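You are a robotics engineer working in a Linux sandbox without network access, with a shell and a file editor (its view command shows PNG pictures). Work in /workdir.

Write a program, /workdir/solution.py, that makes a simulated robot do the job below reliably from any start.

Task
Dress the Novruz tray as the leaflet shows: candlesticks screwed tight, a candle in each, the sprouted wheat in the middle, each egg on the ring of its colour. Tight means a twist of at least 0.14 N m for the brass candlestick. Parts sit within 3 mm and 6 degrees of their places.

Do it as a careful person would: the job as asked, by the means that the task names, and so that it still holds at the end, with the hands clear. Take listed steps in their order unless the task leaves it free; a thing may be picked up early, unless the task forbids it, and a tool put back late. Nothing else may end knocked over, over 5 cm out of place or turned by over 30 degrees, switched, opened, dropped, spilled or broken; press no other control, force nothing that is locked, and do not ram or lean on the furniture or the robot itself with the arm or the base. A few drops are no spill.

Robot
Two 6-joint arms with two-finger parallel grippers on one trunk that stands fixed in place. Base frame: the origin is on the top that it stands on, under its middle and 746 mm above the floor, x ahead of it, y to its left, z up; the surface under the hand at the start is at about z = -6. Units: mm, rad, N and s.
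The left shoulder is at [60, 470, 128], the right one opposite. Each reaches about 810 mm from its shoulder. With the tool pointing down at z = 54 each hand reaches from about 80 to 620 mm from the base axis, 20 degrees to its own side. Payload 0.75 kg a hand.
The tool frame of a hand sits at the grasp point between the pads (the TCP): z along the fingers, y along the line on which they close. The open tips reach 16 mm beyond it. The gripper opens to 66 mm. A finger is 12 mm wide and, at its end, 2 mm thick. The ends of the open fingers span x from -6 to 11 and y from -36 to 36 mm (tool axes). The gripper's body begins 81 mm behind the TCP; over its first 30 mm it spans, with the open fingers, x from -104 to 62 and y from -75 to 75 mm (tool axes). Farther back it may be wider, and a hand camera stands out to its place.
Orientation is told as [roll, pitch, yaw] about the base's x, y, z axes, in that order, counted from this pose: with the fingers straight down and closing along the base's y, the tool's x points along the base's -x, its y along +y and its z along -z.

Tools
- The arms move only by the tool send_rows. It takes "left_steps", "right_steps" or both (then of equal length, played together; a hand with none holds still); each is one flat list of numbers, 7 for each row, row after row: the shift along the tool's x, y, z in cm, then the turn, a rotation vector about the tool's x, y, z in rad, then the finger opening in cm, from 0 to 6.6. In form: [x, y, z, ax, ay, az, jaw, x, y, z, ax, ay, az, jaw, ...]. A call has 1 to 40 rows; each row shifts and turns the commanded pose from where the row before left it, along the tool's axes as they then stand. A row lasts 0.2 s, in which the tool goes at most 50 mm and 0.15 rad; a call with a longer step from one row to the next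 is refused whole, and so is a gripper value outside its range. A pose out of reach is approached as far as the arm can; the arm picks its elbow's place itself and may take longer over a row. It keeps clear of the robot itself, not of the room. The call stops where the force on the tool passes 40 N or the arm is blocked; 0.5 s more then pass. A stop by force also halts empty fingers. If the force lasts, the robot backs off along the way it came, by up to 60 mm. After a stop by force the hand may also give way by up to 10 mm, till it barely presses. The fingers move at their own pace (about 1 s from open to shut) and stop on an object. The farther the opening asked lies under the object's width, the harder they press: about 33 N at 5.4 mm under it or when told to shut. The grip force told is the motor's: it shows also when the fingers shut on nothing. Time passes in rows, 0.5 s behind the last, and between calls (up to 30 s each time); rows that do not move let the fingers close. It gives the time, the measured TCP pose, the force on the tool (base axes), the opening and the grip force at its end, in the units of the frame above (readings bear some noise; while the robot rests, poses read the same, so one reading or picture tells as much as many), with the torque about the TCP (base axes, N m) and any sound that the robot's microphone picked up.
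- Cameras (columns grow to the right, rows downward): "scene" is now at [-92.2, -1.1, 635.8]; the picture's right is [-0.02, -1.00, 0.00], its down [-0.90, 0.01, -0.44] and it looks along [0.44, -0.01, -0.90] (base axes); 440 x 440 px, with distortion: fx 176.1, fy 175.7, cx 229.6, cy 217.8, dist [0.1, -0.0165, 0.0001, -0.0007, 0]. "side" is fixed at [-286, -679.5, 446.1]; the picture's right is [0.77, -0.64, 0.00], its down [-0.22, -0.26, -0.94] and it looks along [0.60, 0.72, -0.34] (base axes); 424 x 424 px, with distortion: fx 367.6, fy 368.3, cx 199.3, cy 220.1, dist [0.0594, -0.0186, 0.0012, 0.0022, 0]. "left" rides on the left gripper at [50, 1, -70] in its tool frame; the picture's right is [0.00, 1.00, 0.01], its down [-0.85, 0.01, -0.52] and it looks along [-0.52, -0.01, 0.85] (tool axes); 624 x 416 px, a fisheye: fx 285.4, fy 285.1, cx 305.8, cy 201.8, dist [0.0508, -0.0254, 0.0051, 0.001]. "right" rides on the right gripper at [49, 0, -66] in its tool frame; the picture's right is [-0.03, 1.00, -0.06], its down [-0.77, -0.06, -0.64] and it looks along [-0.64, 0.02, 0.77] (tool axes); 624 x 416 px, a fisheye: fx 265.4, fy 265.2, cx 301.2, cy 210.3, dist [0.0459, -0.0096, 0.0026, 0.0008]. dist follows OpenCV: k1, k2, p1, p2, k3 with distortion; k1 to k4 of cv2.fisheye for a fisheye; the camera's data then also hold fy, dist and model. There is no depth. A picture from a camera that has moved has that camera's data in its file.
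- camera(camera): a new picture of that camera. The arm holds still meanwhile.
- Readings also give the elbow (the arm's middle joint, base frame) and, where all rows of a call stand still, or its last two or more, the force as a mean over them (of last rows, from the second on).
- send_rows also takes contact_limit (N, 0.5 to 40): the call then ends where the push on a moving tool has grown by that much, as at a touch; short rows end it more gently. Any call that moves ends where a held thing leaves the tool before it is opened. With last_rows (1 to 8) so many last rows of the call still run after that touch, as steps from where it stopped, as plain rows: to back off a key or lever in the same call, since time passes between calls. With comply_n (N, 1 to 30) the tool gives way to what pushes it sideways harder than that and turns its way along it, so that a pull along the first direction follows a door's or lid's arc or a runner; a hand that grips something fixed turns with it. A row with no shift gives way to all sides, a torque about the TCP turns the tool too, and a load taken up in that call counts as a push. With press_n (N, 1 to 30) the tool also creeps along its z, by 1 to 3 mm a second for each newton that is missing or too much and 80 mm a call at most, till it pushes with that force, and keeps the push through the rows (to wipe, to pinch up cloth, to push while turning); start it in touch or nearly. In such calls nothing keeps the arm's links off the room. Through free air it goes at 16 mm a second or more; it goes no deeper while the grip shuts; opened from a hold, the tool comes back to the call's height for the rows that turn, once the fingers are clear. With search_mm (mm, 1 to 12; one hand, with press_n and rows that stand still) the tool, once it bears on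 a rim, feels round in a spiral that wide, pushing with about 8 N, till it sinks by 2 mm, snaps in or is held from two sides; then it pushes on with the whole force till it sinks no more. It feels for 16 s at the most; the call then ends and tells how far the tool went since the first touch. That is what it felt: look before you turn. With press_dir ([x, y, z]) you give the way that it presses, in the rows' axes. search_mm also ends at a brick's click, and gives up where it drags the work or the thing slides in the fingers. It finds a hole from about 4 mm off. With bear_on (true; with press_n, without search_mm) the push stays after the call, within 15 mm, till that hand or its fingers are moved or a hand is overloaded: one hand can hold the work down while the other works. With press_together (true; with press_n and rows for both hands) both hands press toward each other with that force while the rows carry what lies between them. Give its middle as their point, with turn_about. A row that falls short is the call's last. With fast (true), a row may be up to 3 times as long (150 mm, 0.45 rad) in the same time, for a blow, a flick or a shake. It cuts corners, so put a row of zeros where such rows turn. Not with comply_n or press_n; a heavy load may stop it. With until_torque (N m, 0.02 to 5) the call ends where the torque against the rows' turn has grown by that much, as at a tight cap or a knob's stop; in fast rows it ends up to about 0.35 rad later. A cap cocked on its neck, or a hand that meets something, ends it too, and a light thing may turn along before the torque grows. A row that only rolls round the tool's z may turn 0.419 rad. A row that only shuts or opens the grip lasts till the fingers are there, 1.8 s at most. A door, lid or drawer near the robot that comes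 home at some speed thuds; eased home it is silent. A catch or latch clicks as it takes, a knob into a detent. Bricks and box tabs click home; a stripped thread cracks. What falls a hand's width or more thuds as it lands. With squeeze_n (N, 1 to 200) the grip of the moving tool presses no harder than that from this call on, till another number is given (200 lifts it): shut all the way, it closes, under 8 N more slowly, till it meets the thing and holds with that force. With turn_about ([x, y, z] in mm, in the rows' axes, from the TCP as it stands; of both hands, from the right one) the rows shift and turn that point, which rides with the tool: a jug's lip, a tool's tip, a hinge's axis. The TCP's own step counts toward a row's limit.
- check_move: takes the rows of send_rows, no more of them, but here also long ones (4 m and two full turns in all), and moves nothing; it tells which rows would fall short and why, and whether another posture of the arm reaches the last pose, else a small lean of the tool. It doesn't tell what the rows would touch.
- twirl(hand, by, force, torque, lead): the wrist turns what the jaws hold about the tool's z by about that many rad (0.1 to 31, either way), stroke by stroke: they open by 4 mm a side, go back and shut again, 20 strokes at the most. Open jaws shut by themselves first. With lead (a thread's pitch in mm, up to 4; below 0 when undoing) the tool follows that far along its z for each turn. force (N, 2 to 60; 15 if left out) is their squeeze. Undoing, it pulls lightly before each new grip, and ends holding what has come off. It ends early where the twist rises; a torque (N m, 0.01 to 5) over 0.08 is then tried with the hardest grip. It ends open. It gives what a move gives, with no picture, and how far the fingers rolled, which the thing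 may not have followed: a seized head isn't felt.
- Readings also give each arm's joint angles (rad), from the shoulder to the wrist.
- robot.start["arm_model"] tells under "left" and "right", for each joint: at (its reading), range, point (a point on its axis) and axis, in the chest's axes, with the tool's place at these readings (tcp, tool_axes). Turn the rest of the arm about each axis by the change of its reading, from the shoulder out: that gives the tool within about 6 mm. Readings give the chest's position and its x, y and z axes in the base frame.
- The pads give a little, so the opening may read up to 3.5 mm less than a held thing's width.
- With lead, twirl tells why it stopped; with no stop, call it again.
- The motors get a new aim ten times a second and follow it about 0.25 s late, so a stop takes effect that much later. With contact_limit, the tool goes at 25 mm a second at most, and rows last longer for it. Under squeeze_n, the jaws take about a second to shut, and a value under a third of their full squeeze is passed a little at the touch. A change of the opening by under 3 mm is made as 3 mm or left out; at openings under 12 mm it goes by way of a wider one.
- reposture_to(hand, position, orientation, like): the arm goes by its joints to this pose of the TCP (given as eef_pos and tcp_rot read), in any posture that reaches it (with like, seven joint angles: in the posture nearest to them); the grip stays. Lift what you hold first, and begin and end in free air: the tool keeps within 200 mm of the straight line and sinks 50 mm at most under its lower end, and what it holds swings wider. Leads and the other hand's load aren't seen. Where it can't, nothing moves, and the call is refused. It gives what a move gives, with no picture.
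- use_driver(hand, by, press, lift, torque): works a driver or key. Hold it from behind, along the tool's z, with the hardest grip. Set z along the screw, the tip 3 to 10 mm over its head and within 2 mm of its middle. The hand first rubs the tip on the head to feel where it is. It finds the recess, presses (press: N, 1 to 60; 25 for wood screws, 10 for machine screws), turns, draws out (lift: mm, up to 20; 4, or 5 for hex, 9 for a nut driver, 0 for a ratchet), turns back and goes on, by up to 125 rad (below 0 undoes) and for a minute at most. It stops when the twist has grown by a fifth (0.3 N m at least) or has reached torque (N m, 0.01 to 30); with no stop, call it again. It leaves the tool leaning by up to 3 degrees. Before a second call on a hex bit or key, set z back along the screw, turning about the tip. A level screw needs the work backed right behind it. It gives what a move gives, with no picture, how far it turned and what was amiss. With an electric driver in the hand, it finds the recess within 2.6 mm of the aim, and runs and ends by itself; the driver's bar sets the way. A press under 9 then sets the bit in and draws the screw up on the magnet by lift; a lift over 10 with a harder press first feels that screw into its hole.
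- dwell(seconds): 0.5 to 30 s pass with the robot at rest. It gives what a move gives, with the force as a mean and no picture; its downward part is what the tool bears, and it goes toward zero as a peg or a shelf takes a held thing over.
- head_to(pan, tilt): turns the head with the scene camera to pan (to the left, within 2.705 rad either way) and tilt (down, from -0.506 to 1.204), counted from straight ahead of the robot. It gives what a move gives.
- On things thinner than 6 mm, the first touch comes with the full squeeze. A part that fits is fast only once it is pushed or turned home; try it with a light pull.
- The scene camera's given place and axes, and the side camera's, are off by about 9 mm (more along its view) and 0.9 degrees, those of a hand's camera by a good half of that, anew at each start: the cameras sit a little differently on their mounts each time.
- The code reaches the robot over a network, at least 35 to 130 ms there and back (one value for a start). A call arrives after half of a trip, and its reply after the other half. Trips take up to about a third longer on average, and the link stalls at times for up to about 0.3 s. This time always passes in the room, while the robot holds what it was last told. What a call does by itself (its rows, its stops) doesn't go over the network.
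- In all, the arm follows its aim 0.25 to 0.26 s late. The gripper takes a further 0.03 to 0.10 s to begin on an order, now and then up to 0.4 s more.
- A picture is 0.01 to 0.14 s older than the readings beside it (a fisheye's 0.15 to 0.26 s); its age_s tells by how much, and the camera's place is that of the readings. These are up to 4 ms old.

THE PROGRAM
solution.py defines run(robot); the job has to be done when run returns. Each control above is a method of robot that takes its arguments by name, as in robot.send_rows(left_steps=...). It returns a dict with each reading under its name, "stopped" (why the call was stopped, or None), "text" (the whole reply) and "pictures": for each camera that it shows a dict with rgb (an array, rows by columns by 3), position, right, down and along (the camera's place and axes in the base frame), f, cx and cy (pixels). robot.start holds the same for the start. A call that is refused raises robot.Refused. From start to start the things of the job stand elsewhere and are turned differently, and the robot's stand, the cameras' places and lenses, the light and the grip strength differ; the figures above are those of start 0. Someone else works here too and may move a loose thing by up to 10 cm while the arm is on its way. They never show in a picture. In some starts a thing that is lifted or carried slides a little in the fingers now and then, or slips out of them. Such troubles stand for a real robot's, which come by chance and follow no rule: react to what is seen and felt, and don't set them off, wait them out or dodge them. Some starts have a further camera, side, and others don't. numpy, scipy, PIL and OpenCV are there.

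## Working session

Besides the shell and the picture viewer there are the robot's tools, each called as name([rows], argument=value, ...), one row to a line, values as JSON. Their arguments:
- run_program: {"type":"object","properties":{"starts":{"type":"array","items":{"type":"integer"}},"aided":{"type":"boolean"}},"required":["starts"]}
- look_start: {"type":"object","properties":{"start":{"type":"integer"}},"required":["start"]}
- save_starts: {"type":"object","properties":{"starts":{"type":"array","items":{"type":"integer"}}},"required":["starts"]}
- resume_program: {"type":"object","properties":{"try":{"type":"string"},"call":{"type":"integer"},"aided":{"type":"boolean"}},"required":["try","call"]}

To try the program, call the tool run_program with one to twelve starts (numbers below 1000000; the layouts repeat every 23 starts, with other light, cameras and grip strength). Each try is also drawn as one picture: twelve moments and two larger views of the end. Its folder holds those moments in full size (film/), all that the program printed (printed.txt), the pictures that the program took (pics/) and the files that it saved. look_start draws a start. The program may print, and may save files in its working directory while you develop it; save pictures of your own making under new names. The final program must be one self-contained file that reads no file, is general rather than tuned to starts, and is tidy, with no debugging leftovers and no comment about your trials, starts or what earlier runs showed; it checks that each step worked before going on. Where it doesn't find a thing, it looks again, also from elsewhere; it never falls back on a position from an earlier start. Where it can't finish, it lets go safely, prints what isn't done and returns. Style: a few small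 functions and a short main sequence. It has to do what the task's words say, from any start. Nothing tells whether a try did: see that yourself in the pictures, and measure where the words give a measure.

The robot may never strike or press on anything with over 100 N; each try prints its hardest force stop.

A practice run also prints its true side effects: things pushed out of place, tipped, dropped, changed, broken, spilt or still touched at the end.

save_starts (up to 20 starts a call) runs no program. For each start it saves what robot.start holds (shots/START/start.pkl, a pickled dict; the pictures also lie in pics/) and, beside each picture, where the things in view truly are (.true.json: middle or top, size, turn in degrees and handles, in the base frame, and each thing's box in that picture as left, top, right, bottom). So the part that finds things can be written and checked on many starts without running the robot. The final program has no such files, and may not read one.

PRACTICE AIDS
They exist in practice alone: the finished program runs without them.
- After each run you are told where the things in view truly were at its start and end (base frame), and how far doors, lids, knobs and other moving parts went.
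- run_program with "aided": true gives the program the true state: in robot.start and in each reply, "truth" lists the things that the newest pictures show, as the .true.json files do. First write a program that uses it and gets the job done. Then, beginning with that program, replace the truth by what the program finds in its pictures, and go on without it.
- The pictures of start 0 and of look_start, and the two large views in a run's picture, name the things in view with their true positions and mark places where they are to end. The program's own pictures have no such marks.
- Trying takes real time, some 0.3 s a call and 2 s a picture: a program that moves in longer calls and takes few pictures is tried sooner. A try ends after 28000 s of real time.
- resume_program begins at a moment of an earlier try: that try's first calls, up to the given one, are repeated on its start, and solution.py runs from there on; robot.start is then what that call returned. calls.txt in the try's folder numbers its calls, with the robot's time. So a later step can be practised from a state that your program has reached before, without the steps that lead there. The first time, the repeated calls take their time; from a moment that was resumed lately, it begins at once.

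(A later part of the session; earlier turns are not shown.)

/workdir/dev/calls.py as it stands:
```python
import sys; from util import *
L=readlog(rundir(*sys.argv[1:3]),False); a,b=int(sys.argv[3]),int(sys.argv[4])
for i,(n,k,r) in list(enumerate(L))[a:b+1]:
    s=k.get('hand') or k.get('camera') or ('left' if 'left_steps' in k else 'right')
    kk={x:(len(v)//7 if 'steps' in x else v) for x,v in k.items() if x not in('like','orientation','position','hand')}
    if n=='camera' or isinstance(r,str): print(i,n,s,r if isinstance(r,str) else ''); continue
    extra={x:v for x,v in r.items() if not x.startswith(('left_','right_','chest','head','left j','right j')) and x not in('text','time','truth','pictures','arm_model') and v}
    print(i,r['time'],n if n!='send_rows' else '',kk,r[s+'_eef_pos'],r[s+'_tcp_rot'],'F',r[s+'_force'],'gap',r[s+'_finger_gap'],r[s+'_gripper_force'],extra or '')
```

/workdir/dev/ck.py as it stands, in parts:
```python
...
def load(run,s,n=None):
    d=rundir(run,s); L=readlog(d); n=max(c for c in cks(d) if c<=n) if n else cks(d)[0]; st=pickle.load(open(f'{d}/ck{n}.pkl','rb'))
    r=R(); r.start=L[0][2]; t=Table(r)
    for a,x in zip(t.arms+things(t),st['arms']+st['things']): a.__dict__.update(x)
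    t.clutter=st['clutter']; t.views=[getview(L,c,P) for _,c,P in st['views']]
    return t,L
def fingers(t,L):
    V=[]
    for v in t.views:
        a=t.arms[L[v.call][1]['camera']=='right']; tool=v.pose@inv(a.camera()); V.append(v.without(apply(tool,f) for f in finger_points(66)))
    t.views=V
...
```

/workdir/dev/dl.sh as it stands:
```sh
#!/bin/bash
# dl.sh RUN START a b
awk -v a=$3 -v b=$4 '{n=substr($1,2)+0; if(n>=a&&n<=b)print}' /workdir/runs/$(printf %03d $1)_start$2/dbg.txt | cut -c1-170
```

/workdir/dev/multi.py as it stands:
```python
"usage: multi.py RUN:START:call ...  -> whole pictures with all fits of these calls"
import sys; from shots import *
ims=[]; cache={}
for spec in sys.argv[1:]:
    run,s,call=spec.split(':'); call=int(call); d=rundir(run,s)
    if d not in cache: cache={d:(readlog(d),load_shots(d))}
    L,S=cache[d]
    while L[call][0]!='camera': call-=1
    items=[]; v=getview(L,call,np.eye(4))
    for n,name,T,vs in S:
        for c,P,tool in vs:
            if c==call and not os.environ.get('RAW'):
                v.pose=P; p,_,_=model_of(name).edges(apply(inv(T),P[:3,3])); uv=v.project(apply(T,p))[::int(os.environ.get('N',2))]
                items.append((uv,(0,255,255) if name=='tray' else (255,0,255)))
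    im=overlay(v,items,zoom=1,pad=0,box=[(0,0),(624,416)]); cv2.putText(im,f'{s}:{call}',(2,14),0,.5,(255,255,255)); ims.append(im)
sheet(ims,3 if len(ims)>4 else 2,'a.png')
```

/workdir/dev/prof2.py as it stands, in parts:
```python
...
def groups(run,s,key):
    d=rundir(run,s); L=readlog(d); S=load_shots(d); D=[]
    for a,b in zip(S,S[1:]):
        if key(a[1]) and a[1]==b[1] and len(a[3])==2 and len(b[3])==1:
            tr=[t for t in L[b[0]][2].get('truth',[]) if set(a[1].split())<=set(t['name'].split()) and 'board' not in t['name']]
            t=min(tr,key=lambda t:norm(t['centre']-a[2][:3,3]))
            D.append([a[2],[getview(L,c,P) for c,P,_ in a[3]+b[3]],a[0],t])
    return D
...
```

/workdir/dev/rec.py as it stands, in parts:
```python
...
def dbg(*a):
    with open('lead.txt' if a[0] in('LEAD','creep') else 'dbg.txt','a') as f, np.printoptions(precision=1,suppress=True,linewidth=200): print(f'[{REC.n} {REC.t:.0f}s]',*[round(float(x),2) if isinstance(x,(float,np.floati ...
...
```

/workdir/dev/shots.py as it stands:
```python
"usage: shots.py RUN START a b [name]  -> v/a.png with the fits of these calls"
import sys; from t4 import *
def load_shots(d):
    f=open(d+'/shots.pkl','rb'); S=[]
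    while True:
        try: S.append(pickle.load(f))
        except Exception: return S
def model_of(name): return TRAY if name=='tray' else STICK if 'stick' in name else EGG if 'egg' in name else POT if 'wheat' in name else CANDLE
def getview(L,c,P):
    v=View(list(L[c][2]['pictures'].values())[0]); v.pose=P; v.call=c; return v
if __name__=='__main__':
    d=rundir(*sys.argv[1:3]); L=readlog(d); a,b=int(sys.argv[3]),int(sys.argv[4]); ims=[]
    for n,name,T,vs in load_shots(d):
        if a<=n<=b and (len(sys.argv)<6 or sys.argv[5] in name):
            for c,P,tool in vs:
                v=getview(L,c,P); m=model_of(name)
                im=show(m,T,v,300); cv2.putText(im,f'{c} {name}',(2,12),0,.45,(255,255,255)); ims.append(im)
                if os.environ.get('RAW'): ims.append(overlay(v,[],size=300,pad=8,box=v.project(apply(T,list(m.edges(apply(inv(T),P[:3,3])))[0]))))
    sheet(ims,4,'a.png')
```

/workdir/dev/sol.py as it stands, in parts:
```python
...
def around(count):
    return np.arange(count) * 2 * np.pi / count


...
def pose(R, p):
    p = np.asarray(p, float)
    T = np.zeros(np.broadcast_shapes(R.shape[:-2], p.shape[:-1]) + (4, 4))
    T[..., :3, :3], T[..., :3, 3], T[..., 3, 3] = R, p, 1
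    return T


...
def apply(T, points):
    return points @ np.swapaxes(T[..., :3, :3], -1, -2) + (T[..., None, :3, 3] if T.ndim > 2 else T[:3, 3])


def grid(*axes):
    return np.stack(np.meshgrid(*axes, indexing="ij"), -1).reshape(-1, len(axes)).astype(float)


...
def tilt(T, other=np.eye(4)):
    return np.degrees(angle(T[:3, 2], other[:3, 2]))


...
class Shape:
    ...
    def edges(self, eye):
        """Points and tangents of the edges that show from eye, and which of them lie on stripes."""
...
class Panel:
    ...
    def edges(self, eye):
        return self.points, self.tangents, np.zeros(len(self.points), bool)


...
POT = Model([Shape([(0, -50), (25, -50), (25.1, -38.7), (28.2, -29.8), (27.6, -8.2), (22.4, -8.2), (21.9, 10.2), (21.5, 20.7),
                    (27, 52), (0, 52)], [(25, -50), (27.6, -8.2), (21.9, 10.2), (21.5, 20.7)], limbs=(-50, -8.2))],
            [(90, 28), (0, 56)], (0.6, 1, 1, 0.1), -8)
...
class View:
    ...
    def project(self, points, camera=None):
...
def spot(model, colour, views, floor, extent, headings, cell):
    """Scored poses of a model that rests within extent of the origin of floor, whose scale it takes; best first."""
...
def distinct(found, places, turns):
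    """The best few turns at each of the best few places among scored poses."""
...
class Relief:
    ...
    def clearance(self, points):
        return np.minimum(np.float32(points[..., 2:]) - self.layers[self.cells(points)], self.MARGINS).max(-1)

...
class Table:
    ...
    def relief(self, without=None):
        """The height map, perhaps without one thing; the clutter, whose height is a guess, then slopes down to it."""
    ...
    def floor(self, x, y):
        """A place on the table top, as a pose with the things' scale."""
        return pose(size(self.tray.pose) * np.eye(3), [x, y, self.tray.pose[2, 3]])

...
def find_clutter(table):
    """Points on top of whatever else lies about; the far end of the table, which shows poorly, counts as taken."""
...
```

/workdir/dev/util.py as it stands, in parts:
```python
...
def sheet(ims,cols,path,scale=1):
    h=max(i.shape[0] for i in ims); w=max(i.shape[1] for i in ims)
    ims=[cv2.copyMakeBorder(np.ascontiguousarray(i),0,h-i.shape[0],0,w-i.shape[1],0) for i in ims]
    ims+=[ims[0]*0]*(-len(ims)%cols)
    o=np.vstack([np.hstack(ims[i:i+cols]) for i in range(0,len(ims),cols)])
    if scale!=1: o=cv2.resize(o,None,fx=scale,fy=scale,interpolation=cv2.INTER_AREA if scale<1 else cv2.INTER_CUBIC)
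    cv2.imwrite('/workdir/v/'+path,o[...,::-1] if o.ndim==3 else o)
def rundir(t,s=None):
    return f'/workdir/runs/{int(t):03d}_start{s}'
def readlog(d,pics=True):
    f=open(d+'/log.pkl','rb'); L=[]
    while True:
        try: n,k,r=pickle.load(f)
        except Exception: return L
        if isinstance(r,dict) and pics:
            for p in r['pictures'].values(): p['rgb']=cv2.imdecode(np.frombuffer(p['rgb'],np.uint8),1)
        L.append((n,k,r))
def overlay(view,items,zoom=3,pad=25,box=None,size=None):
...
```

View /workdir/v/a.png

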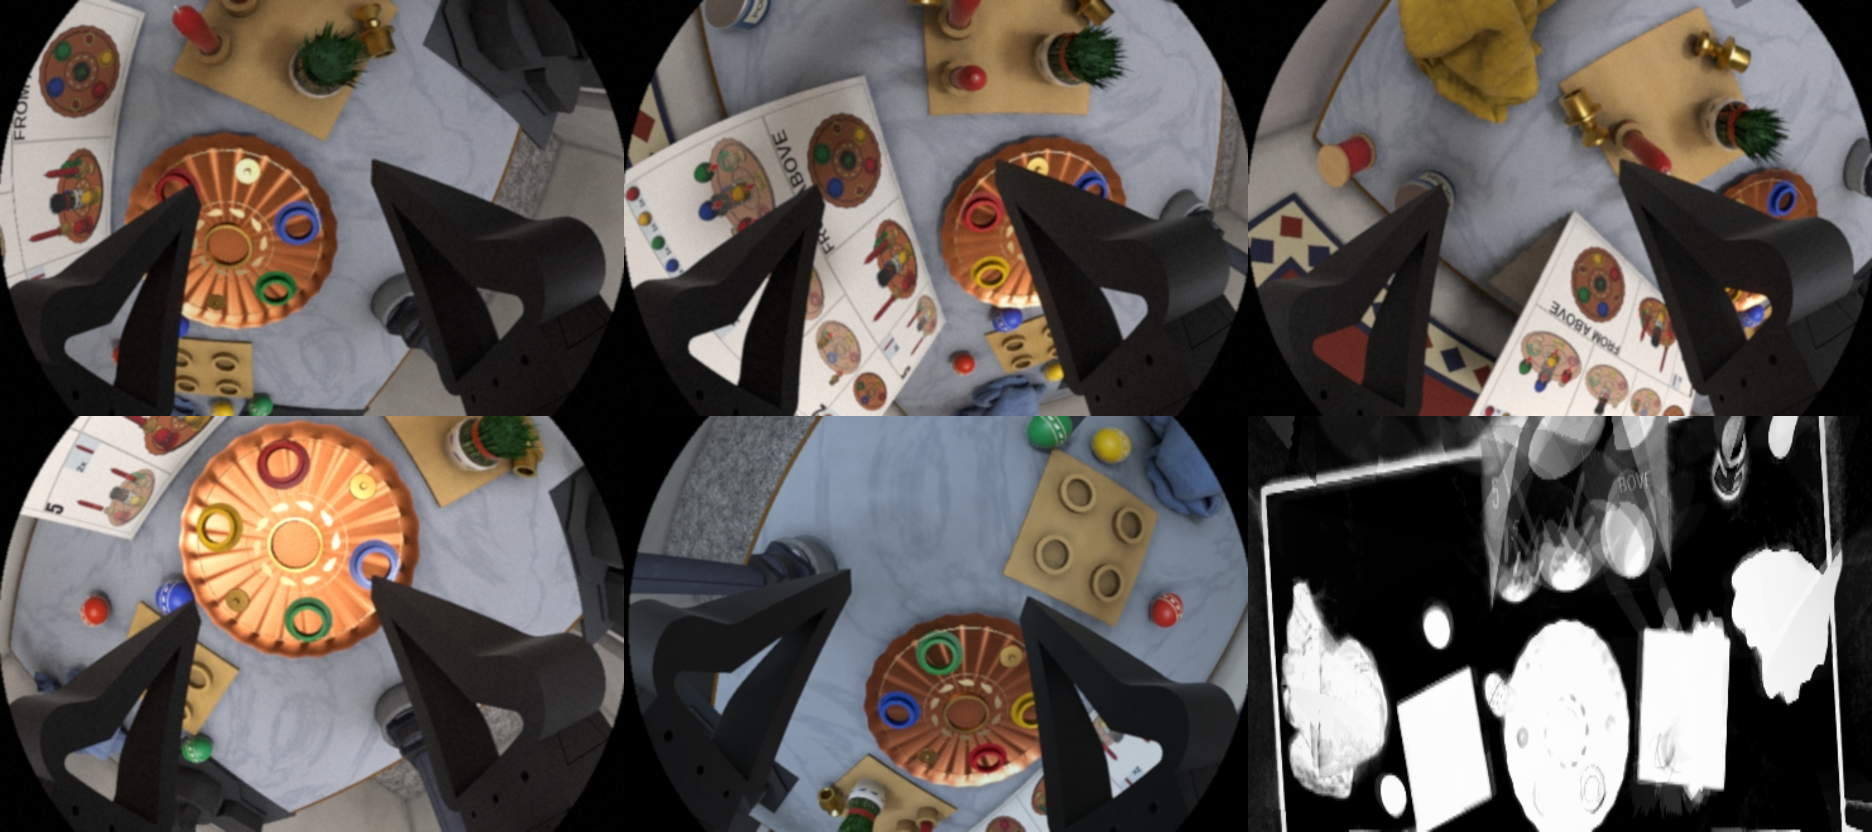

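```bash
cd /workdir/dev && cat > t36.py <<'E'
from ck import *
t,L=load(19,6); fingers(t,L)
print(t.clutter.shape, (t.clutter[:,0]<500).sum()); c=find_clutter(t); print(c.shape,(c[:,0]<500).sum())
xs, ys, z = np.arange(170, 720, 3.0), np.arange(-740, 740, 3.0), t.tray.pose[2, 3]
points=grid(xs,ys,[z]); cl=t.relief().clearance(points+Z); print(np.unique(cl.round(7))[-5:], (cl<1).mean())
found = spot(POT,'grass',t.views,t.floor(310,0),(320,600),around(24),2.0)
for g in distinct(found,10,5): print([(round(float(s),2),T[:3,3].round().tolist(),round(tilt(T))) for s,T in g[:3]])
tr=[x for x in L[0][2]['truth'] if 'wheat' in x['name']][0]; print(tr['centre'])
E
python3 t36.py
```

```text
(34580, 3) 0
(34580, 3) 0
[0.99 0.99 0.99 0.99 1.  ] 1.0
[(0.56, [156.0, 366.0, 29.0], 90), (0.54, [172.0, 364.0, 29.0], 90), (0.42, [140.0, 362.0, 29.0], 90)]
[(0.52, [148.0, 320.0, 29.0], 90), (0.5, [162.0, 316.0, 29.0], 90), (0.43, [132.0, 322.0, 29.0], 90)]
[(0.48, [176.0, 342.0, 29.0], 90), (0.43, [174.0, 326.0, 29.0], 90), (0.22, [156.0, 344.0, 29.0], 90)]
[(0.46, [112.0, 336.0, 29.0], 90), (0.42, [112.0, 352.0, 29.0], 90), (0.42, [124.0, 324.0, 29.0], 90)]
[(0.44, [114.0, 360.0, 29.0], 90), (0.4, [128.0, 374.0, 29.0], 90), (0.2, [134.0, 356.0, 29.0], 90)]
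[(0.42, [232.0, 58.0, 29.0], 90), (0.4, [240.0, 56.0, 29.0], 90), (0.33, [226.0, 44.0, 29.0], 90)]
[(0.42, [206.0, 6.0, 29.0], 90), (0.37, [218.0, 2.0, 29.0], 90), (0.32, [224.0, 18.0, 29.0], 90)]
[(0.41, [136.0, 376.0, 29.0], 90)]
[(0.34, [278.0, -264.0, 59.0], 0), (0.28, [270.0, -264.0, 29.0], 90), (0.24, [260.0, -258.0, 29.0], 90)]
[(0.33, [224.0, 20.0, 29.0], 90), (0.31, [230.0, 2.0, 29.0], 90), (0.28, [240.0, 10.0, 29.0], 90)]
[280.0, -255.0, 62.0]
```

```bash
cd /workdir/dev && ./dl.sh 19 7 74 86 | grep -v -e travel -e CK;  ./dl.sh 19 7 232 247 | grep -v -e CK; python3 calls.py 19 7 238 247 | cut -c1-150; python3 multi.py 19:7:76 19:7:78 19:7:237 19:7:239 19:7:254 19:7:256
```

```text
[76 131s] inspect candlestick [ 271.2 -187.    23.9] 80.72 0.64 <err 2.6 -0.0 -1.6 tilt 80>
[76 131s] plan candlestick right lean 126.0 pick 1.15 total 4.47 to [ 140. -120.   17.] 81.0
[78 140s] hover [-2.2  2.1  1.3] 0.44 0.62 <err 0.4 2.1 -0.3 tilt 80>
[79 142s] settle [-0.7  1.8  0.4] [ 2.4 -2.  -1.3  1.  -4.  -2. ]
[80 144s] settle [-0.3  0.7  0.7] [-1.1 -1.7 -4.3  6.9  1.  -6. ]
[81 145s] settle [ 0.  -0.4  0.5] [-2.3 -0.9 -3.   6.   3.2 -2.9]
[82 147s] grip 0 32.9
[83 148s] grip 0 32.9
[85 150s] grip 40.51 40.2
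[232 454s] travel 0.0
[234 457s] inspect candlestick [281.6 183.   35.4] 0.55 0.74 <err 0.9 -0.5 0.8 tilt 0>
[234 457s] tray [ 1.4 -0.1  0.1] 0.88
[234 457s] RESULT candlestick [-0.2 -0.2 -3.9] 0.55 <true 0.5 0.6 -4.1 tilt 0>
[234 457s] travel 0.7
[235 461s] travel 1.3
[237 465s] travel 0.0
[239 468s] inspect candlestick [ 154.5 -250.4   15.3] 81.43 0.6 <err 1.0 0.1 -2.3 tilt 81>
[239 468s] plan candlestick right lean -45.0 pick 2.5 total 2.77 to 0 0.0
[239 468s] travel 1.3
[242 477s] hover [ 0.8 -0.1  2.1] 0.84 0.63 <err 1.8 -0.1 -0.2 tilt 81>
[243 480s] settle [11.3  8.6 13.5] [ -8.6 -38.2 -28.4   2.1   1.8  -2.5]
[246 484s] grip 40.51 40.2
[247 486s] travel 2.0
238 467.6  {'right_steps': 9} [158.2, -191.9, 110.1] [-0.516, -0.032, 0.45] F [0.0, -9.2, -0.8] gap 40.2 0.2 
239 camera right 
240 477.2  {'right_steps': 13} [187.2, -250.8, 49.2] [-0.067, 0.534, 0.108] F [-0.9, 0.3, 17.6] gap 40.2 0.1 
241 camera right 
242 camera right 
243 479.8  {'right_steps': 7} [190.7, -247.6, 48.2] [-0.038, 0.529, 0.124] F [-2.0, -2.9, 29.4] gap 40.2 0.0 
244 481.8  {'right_steps': 7} [190.5, -247.1, 48.2] [-0.038, 0.522, 0.133] F [-1.8, -1.6, 2.7] gap 40.2 0.0 {'stopped': 'stopped in row 7 (right hand)
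245 482.6  {'right_steps': 1} [190.3, -246.7, 48.1] [-0.037, 0.522, 0.133] F [2.3, 1.0, 8.2] gap 40.2 0.1 {'stops so far': '1, the hardest at 40 N'}
246 483.8  {'right_steps': 3, 'squeeze_n': 200} [190.3, -246.6, 48.1] [-0.037, 0.522, 0.133] F [2.6, 1.4, 8.5] gap 40.2 0.0 {'stops so far': '1, the h
247 485.6  {'right_steps': 6} [186.1, -251.7, 70.0] [-0.063, 0.539, 0.114] F [-0.1, -1.3, -5.9] gap 40.2 0.1 {'stops so far': '1, the hardest at 40 N'
```

View /workdir/v/a.png

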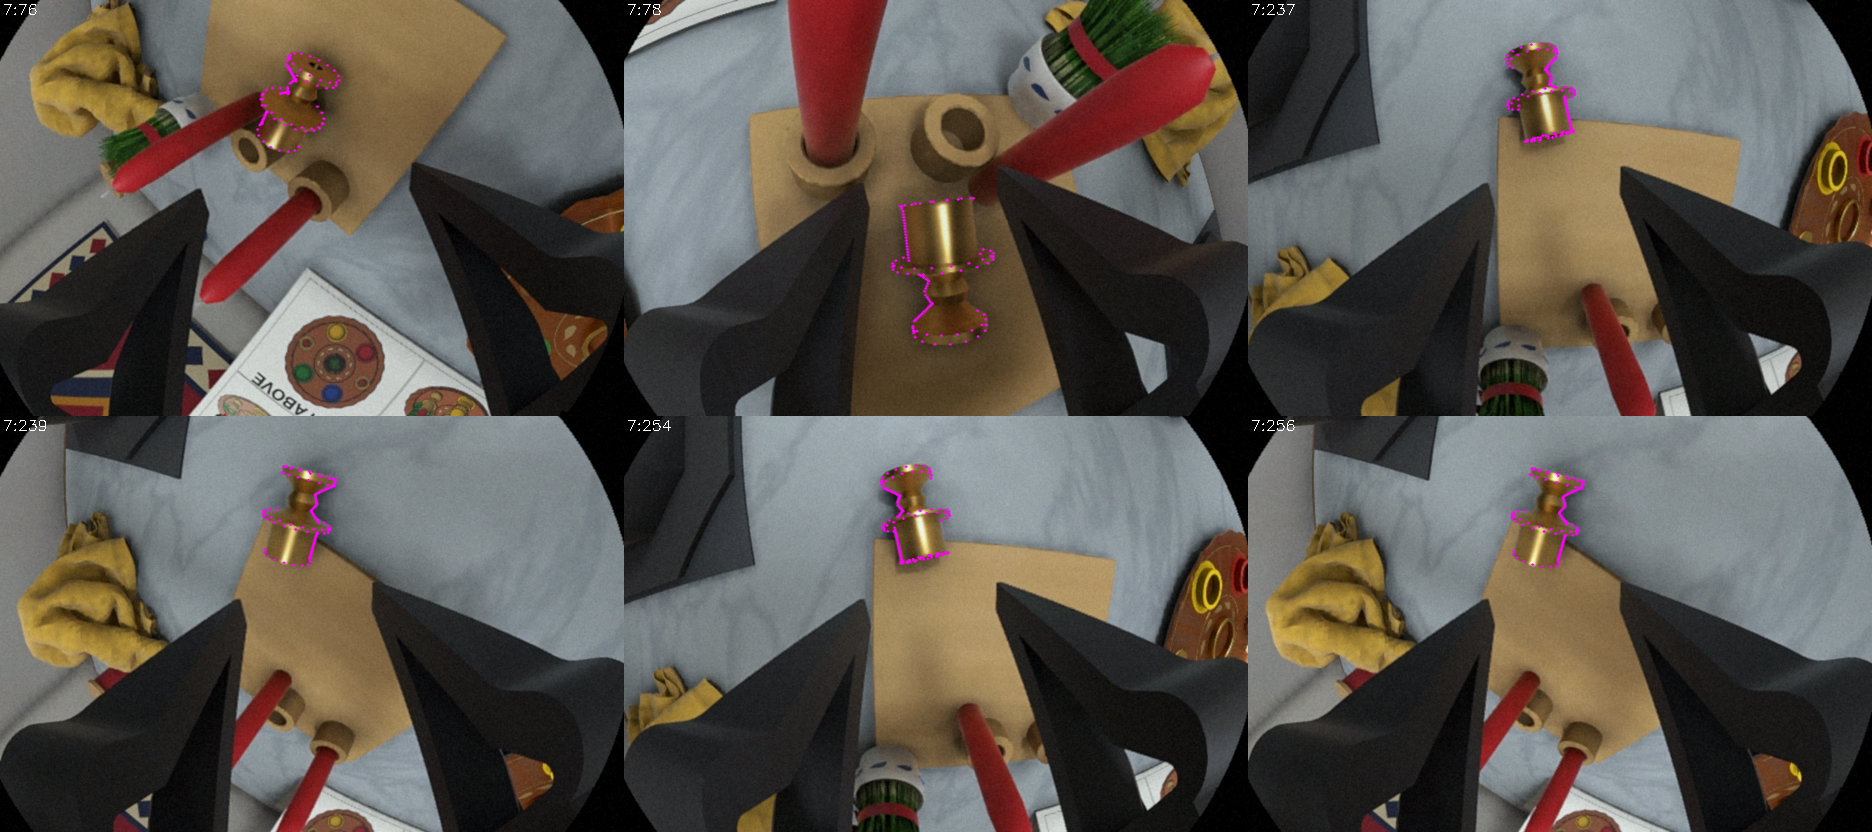

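```bash
cd /workdir/dev && ./dl.sh 19 8 530 622 | grep -v -e travel -e CK -e settle -e " tray " | cut -c1-130; python3 calls.py 19 8 548 566 | cut -c1-120
```

```text
[531 964s] inspect candle [ 346.4 -244.6   68. ] 0.04 0.77 <err 2.1 1.4 -0.3 tilt 0>
[531 964s] plan candle right lean -18.0 pick 0.04 total 0.06 to 0 0.0
[533 968s] hover [-0.5 -0.8  1.1] 0.87 0.76 <err 1.6 0.5 0.8 tilt 0>
[539 978s] grip 0 18.8
[542 979s] held [-1.7  0.  -4.1] 1.76 0.71 tilt 2.02 <err 1.6 -0.3 3.0 tilt 2>
[542 979s] carry 0.03 [ 1.   0.2  1.7  0.1  1.  -0.1]
[545 982s] held [ 0.6 -0.   0.6] 0.7 0.66 tilt 0.7 <err 0.6 -1.1 2.7 tilt 1>
[545 982s]   rel [ 0.4 -3.1 38.4] <true 0.9 -0.9 36.7 tilt 1>
[548 984s] held [-0.4  0.1 -0.8] 0.26 0.67 tilt 0.38 <err 0.4 -0.6 2.9 tilt 2>
[548 984s]   rel [ 0.8 -1.4 32.7] <true 0.9 0.1 30.7 tilt 2>
[552 989s] held [0.5 0.  0.6] 4.75 0.63 tilt 2.84 <err -0.4 -1.1 1.9 tilt 2>
[552 989s]   rel [ 0.7  1.7 22.9] <true 2.9 6.1 21.7 tilt 2>
[554 994s] held [-1.3 -0.  -3.3] 1.03 0.66 tilt 3.5 <err -0.1 -0.6 4.9 tilt 1>
[554 994s]   rel [ 0.1  0.1 25.9] <true 2.9 4.1 21.7 tilt 1>
[557 999s] held [0.  0.  0.2] 0.19 0.67 tilt 0.25 <err 0.6 -0.9 5.3 tilt 3>
[557 999s]   rel [ 0.1  0.6 28.9] <true -0.1 2.1 24.7 tilt 3>
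[564 1007s] held [-0.5 -0.  -0.1] 5.64 0.71 tilt 3.87 <err 0.6 -0.2 4.5 tilt 0>
[564 1007s]   rel [ 0.2  0.8 25.5] <true 1.9 5.1 21.7 tilt 0>
[566 1013s] held [0.  0.  0.4] 0.5 0.71 tilt 3.19 <err 0.2 -0.4 4.0 tilt 0>
[566 1013s]   rel [ 0.5  1.  24.8] <true 1.9 5.1 21.7 tilt 0>
[567 1015s] carry 13.5 [ 1.1  0.1  1.9  0.1  0.7 -0.1]
[572 1021s] held [ 0.2 -0.1 -1.1] 0.82 0.61 tilt 0.68 <err 0.1 -1.1 5.0 tilt 3>
[572 1021s]   rel [-0.8  0.4 30.7] <true -1.1 1.1 26.7 tilt 3>
[579 1030s] held [ 1.1 -0.1  1.9] 2.89 0.6 tilt 0.87 <err 0.2 -0.6 2.0 tilt 1>
[579 1030s]   rel [ 1.3  4.1 23.2] <true 1.9 6.1 21.7 tilt 1>
[581 1035s] held [-0.9  0.  -1.3] 0.54 0.7 tilt 0.48 <err -0.2 -1.4 3.6 tilt 2>
[581 1035s]   rel [ 0.9  3.3 24.6] <true 1.9 5.1 21.7 tilt 2>
[585 1040s] held [-0.4 -0.  -0.8] 0.04 0.7 tilt 0.19 <err -0.3 -1.4 4.9 tilt 3>
[585 1040s]   rel [ 0.4 -2.  31.7] <true 0.9 0.1 27.7 tilt 3>
[594 1050s] held [ 1.  -0.   0.8] 2.98 0.7 tilt 0.93 <err 0.5 -1.5 2.8 tilt 1>
[594 1050s]   rel [ 1.4  2.4 23.9] <true 1.9 5.1 21.7 tilt 1>
[597 1056s] held [-1.  -0.  -1.1] 0.47 0.72 tilt 0.73 <err 0.0 -0.6 4.1 tilt 2>
[597 1056s]   rel [ 1.2  1.3 24.9] <true 1.9 3.1 21.7 tilt 2>
[602 1061s] held [ 0.  -0.   0.3] 1.16 0.74 tilt 0.95 <err -0.1 -1.3 4.4 tilt 4>
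[602 1061s]   rel [ 0.1 -0.6 30.1] <true -0.1 0.1 26.7 tilt 4>
[607 1067s] held [1.7 0.  1. ] 3.04 0.68 tilt 0.97 <err -0.7 -0.9 1.9 tilt 0>
[607 1067s]   rel [ 1.6  4.6 22.9] <true 2.9 7.1 21.7 tilt 0>
[610 1072s] held [-1.1 -0.  -1.4] 0.88 0.67 tilt 1.88 <err -0.3 -1.3 3.7 tilt 0>
[610 1072s]   rel [ 1.8  3.3 24.7] <true 2.9 7.1 21.7 tilt 0>
[612 1076s] grip 0 18.4
[618 1085s] grip 39.13 39.4
[621 1090s] find_tray [0.2 0.2 0. ] [0.84, 0.82]
548 camera right 
549 985.9  {'right_steps': 3} [243.4, -115.2, 145.1] [0.084, -0.319, 1.086] F [1.8, 0.9, 3.5] gap 18.8 18.7 
550 987.1  {'right_steps': 3} [242.9, -115.9, 142.0] [0.082, -0.323, 1.084] F [1.1, -0.5, 3.6] gap 18.8 18.7 
551 988.9  {'right_steps': 6} [245.5, -111.4, 141.7] [0.08, -0.352, 1.082] F [1.7, 1.7, 13.1] gap 18.6 18.2 
552 camera right 
553 994.3  {'right_steps': 22} [245.7, -113.0, 141.3] [0.077, -0.349, 1.08] F [3.1, 4.3, 8.8] gap 18.6 18.1 
554 camera right 
555 996.4  {'right_steps': 6} [244.4, -114.3, 144.9] [0.08, -0.335, 1.077] F [0.9, 0.2, -6.1] gap 18.6 18.4 
556 998.6  {'right_steps': 8} [243.2, -115.6, 144.3] [0.061, -0.402, 1.08] F [4.0, 8.8, 0.3] gap 18.6 18.3 
557 camera right 
558 1000.2  {'right_steps': 3} [243.0, -115.6, 143.2] [0.061, -0.403, 1.082] F [4.7, 8.4, 1.6] gap 18.6 17.3 
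559 1001.6  {'right_steps': 4} [242.9, -116.0, 140.4] [0.061, -0.407, 1.08] F [0.5, 2.9, 4.9] gap 18.6 17.7 
560 1002.6  {'right_steps': 2} [243.3, -115.4, 140.6] [0.061, -0.412, 1.079] F [1.1, 3.8, 6.8] gap 18.6 17.8 
561 1003.8  {'right_steps': 3} [243.6, -115.2, 140.6] [0.061, -0.417, 1.079] F [1.8, 4.7, 6.3] gap 18.4 18.0 
562 1005.2  {'right_steps': 4} [243.4, -116.4, 140.2] [0.063, -0.41, 1.077] F [-3.8, -3.4, 2.0] gap 18.4 17.9 
563 1007.2  {'right_steps': 7} [245.2, -112.6, 140.2] [0.064, -0.436, 1.073] F [-2.3, -0.4, 15.4] gap 18.4 18.0 
564 camera right 
565 1012.8  {'right_steps': 22} [245.0, -113.1, 140.1] [0.059, -0.44, 1.082] F [1.5, 0.6, 9.5] gap 18.4 17.4 
566 camera right 
```

```bash
cd /workdir/dev && cat > t37.py <<'E'
from shots import *
d=rundir(19,8); L=readlog(d); S=load_shots(d); ims=[]
for call in (533,542,548,552,557,564):
    items=[]; v=getview(L,call,np.eye(4))
    for n,name,T,vs in S:
        for c,P,tool in vs:
            if c==call and name!='tray':
                v.pose=P; p,_,_=model_of(name).edges(apply(inv(T),P[:3,3])); items.append((v.project(apply(T,p)),(0,255,255) if name!='candle' else (255,255,255)))
                if name=='candle': c0=v.project(apply(T,-62*Z))
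    ims.append(overlay(v,items,zoom=4,pad=0,box=[c0-[60,45],c0+[60,45]]))
sheet(ims,3,'a.png')
E
python3 t37.py; ./dl.sh 19 8 545 560 | grep -e " tray" -e "by stick" -e settle
```

```text
[545 982s] tray [0.4 0.6 1. ] 0.79
[546 984s] settle [ 0.6 -1.6  0.8] [-4.6 -2.4 -0.3  2.5  5.3 -7.4]
[548 984s] tray [0.1 0.6 0.8] 0.78
[549 986s] settle [ 0.3  0.2 -0.7] [-1.8  2.6 -0.7  3.4 -0.3 -4.2]
[550 987s] settle [-0.1 -0.3 -0.3] [-0.2 -2.9  5.1  0.4 -5.2  0.2]
[552 989s] tray [0.1 0.5 0.9] 0.76
[554 994s] tray [-0.1  0.6  0.9] 0.74
[556 999s] settle [-0.1  0.2 -1.9] [-0.1  6.5 -2.4  0.8  1.6  2.5]
[557 999s] tray [0.3 0.4 1. ] 0.76
[558 1000s] settle [-0.3  0.7  0.2] [ 1.6  2.7 -4.6 -0.9  4.6  0.3]
[559 1002s] settle [-0.3  0.4  0.9] [ 1.6 -1.5 -1.3 -1.2  1.3  1.8]
[560 1003s] settle [0.2 1.3 1.1] [ 1.6 -1.9 -0.1 -1.  -4.5  2.3]
```

View /workdir/v/a.png

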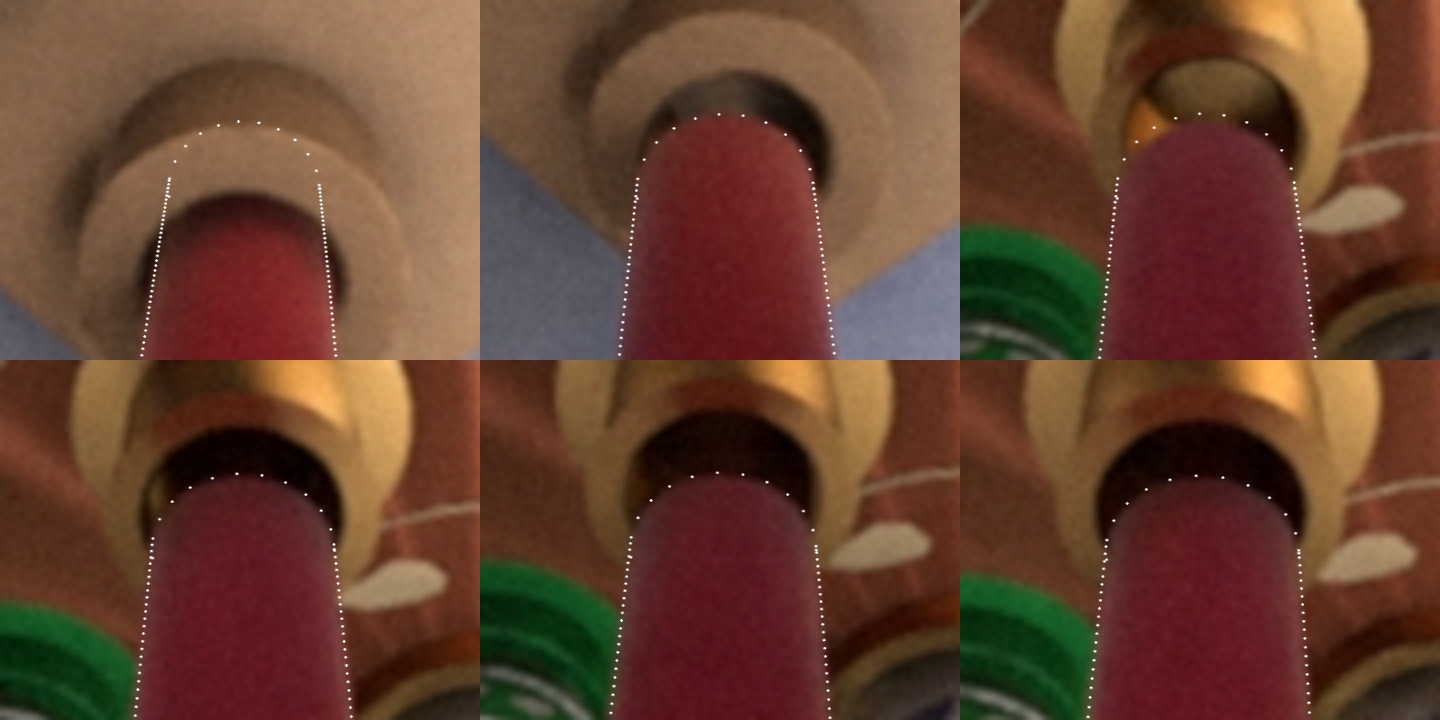

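```bash
cd /workdir/dev && cat > t38.py <<'E'
import re,glob,numpy as np
np.set_printoptions(precision=1,suppress=True,linewidth=200)
for d in sorted(glob.glob('../runs/01[7-9]_start*')+glob.glob('../runs/02*_start*')):
    name=None; E={}; sc=0; gaps=[]
    for l in open(d+'/dbg.txt'):
        p=l.split()
        if len(p)<4: continue
        if p[2]=='calibrated': sc=float(l.split(']')[2].split()[0])/270
        if p[2]=='plan': name='egg' if 'egg' in l else p[3]
        if p[2]=='grip' and p[3]=='0' and name=='candle': gaps.append(float(p[4]))
        m=re.search(r'<err (\S+) (\S+) (\S+) tilt (\d+)',l)
        if m and p[2] in('held','hover','inspect') and int(m[4])<8:
            E.setdefault((p[2],p[3] if p[2]=='inspect' else name),[]).append(list(map(float,m.groups()[:3])))
    f=lambda k:'%5.1f'%np.median(E[k],0)[2] if k in E else '    -'
    print(d[8:].ljust(12),'%.3f'%sc,'candle insp/hover/held',f(('inspect','candle')),f(('hover','candle')),f(('held','candle')),'gap/scale %.1f'%(np.median(gaps)/sc) if gaps and sc else '','| stick',f(('held','candlestick')),'egg',f(('held','egg')),'pot',f(('held','sprouted')))
E
python3 t38.py; python3 - <<'E'
import sys; sys.path.insert(0,'/workdir/dev')
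from util import *
for s in (0,1,2,3,5,7,8,11):
    L=readlog(rundir(19 if s else 18,s),False) if 0 else None
    f=open(rundir(19 if s else 18,s)+'/log.pkl','rb'); T=pickle.load(f)[2]['truth']
    print(s,[(t['name'][:10],t['size']) for t in T if 'size' in t and ('tray' in t['name'] or t['name'].endswith('candle'))])
E
```

```text
017_start15  0.952 candle insp/hover/held   3.3   4.3   3.2 gap/scale 18.5 | stick   2.3 egg   1.8 pot   2.5
018_start0   1.047 candle insp/hover/held  -0.1   0.3   0.9 gap/scale 18.7 | stick   1.0 egg   1.3 pot   0.8
018_start15  0.952 candle insp/hover/held   0.3   0.8   0.7 gap/scale 18.4 | stick   1.7 egg   1.8 pot   1.5
018_start19  0.949 candle insp/hover/held  -0.9  -0.8  -0.5 gap/scale 18.5 | stick   0.3 egg   1.9 pot   1.0
018_start22  0.978 candle insp/hover/held  -0.7  -1.0   1.1 gap/scale 18.5 | stick   0.2 egg   1.2 pot   0.8
018_start4   0.949 candle insp/hover/held  -0.5   0.2  -0.2 gap/scale 18.2 | stick   1.6 egg   2.4 pot   2.3
018_start9   1.052 candle insp/hover/held  -1.1     -  -0.5 gap/scale 18.8 | stick   1.1 egg   1.6 pot   4.1
019_start1   0.954 candle insp/hover/held  -0.8   0.0  -1.4 gap/scale 18.5 | stick  -0.4 egg   0.5 pot  -0.9
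019_start11  1.036 candle insp/hover/held  -1.0   1.1   0.4 gap/scale 18.7 | stick   1.4 egg   1.9 pot   0.9
019_start2   0.973 candle insp/hover/held  -0.6  -0.2   0.0 gap/scale 18.3 | stick   1.1 egg   1.4 pot  -0.6
019_start3   1.062 candle insp/hover/held  -0.7  -0.7  -1.7 gap/scale 18.6 | stick   0.2 egg   0.8 pot   0.4
019_start5   1.074 candle insp/hover/held  -0.8  -0.3   0.9 gap/scale 18.6 | stick   0.8 egg   0.9 pot   0.2
019_start6   1.078 candle insp/hover/held     -     -     -  | stick   1.1 egg     - pot     -
019_start7   0.947 candle insp/hover/held  -0.2   0.6  -0.3 gap/scale 18.8 | stick   0.9 egg   1.6 pot   0.0
019_start8   1.007 candle insp/hover/held  -1.8   1.1   3.0 gap/scale 18.7 | stick   0.8 egg   1.2 pot   1.0
0 [('copper nov', [283.0, 283.0, 21.0]), ('red novruz', [21.0, 21.0, 132.0]), ('red novruz', [21.0, 21.0, 132.0])]
1 [('copper nov', [258.0, 258.0, 19.0]), ('red novruz', [19.0, 19.0, 121.0]), ('red novruz', [19.0, 19.0, 121.0])]
2 [('copper nov', [262.0, 262.0, 19.0]), ('red novruz', [19.0, 19.0, 122.0]), ('red novruz', [19.0, 19.0, 122.0])]
3 [('copper nov', [287.0, 287.0, 21.0]), ('red novruz', [21.0, 21.0, 134.0]), ('red novruz', [21.0, 21.0, 134.0])]
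5 [('copper nov', [290.0, 290.0, 21.0]), ('red novruz', [21.0, 21.0, 135.0]), ('red novruz', [21.0, 21.0, 135.0])]
7 [('copper nov', [255.0, 255.0, 19.0]), ('red novruz', [19.0, 19.0, 119.0]), ('red novruz', [19.0, 19.0, 119.0])]
8 [('copper nov', [271.0, 271.0, 20.0]), ('red novruz', [20.0, 20.0, 126.0]), ('red novruz', [20.0, 20.0, 126.0])]
11 [('copper nov', [278.0, 278.0, 21.0]), ('red novruz', [21.0, 21.0, 130.0]), ('red novruz', [21.0, 21.0, 130.0])]
```

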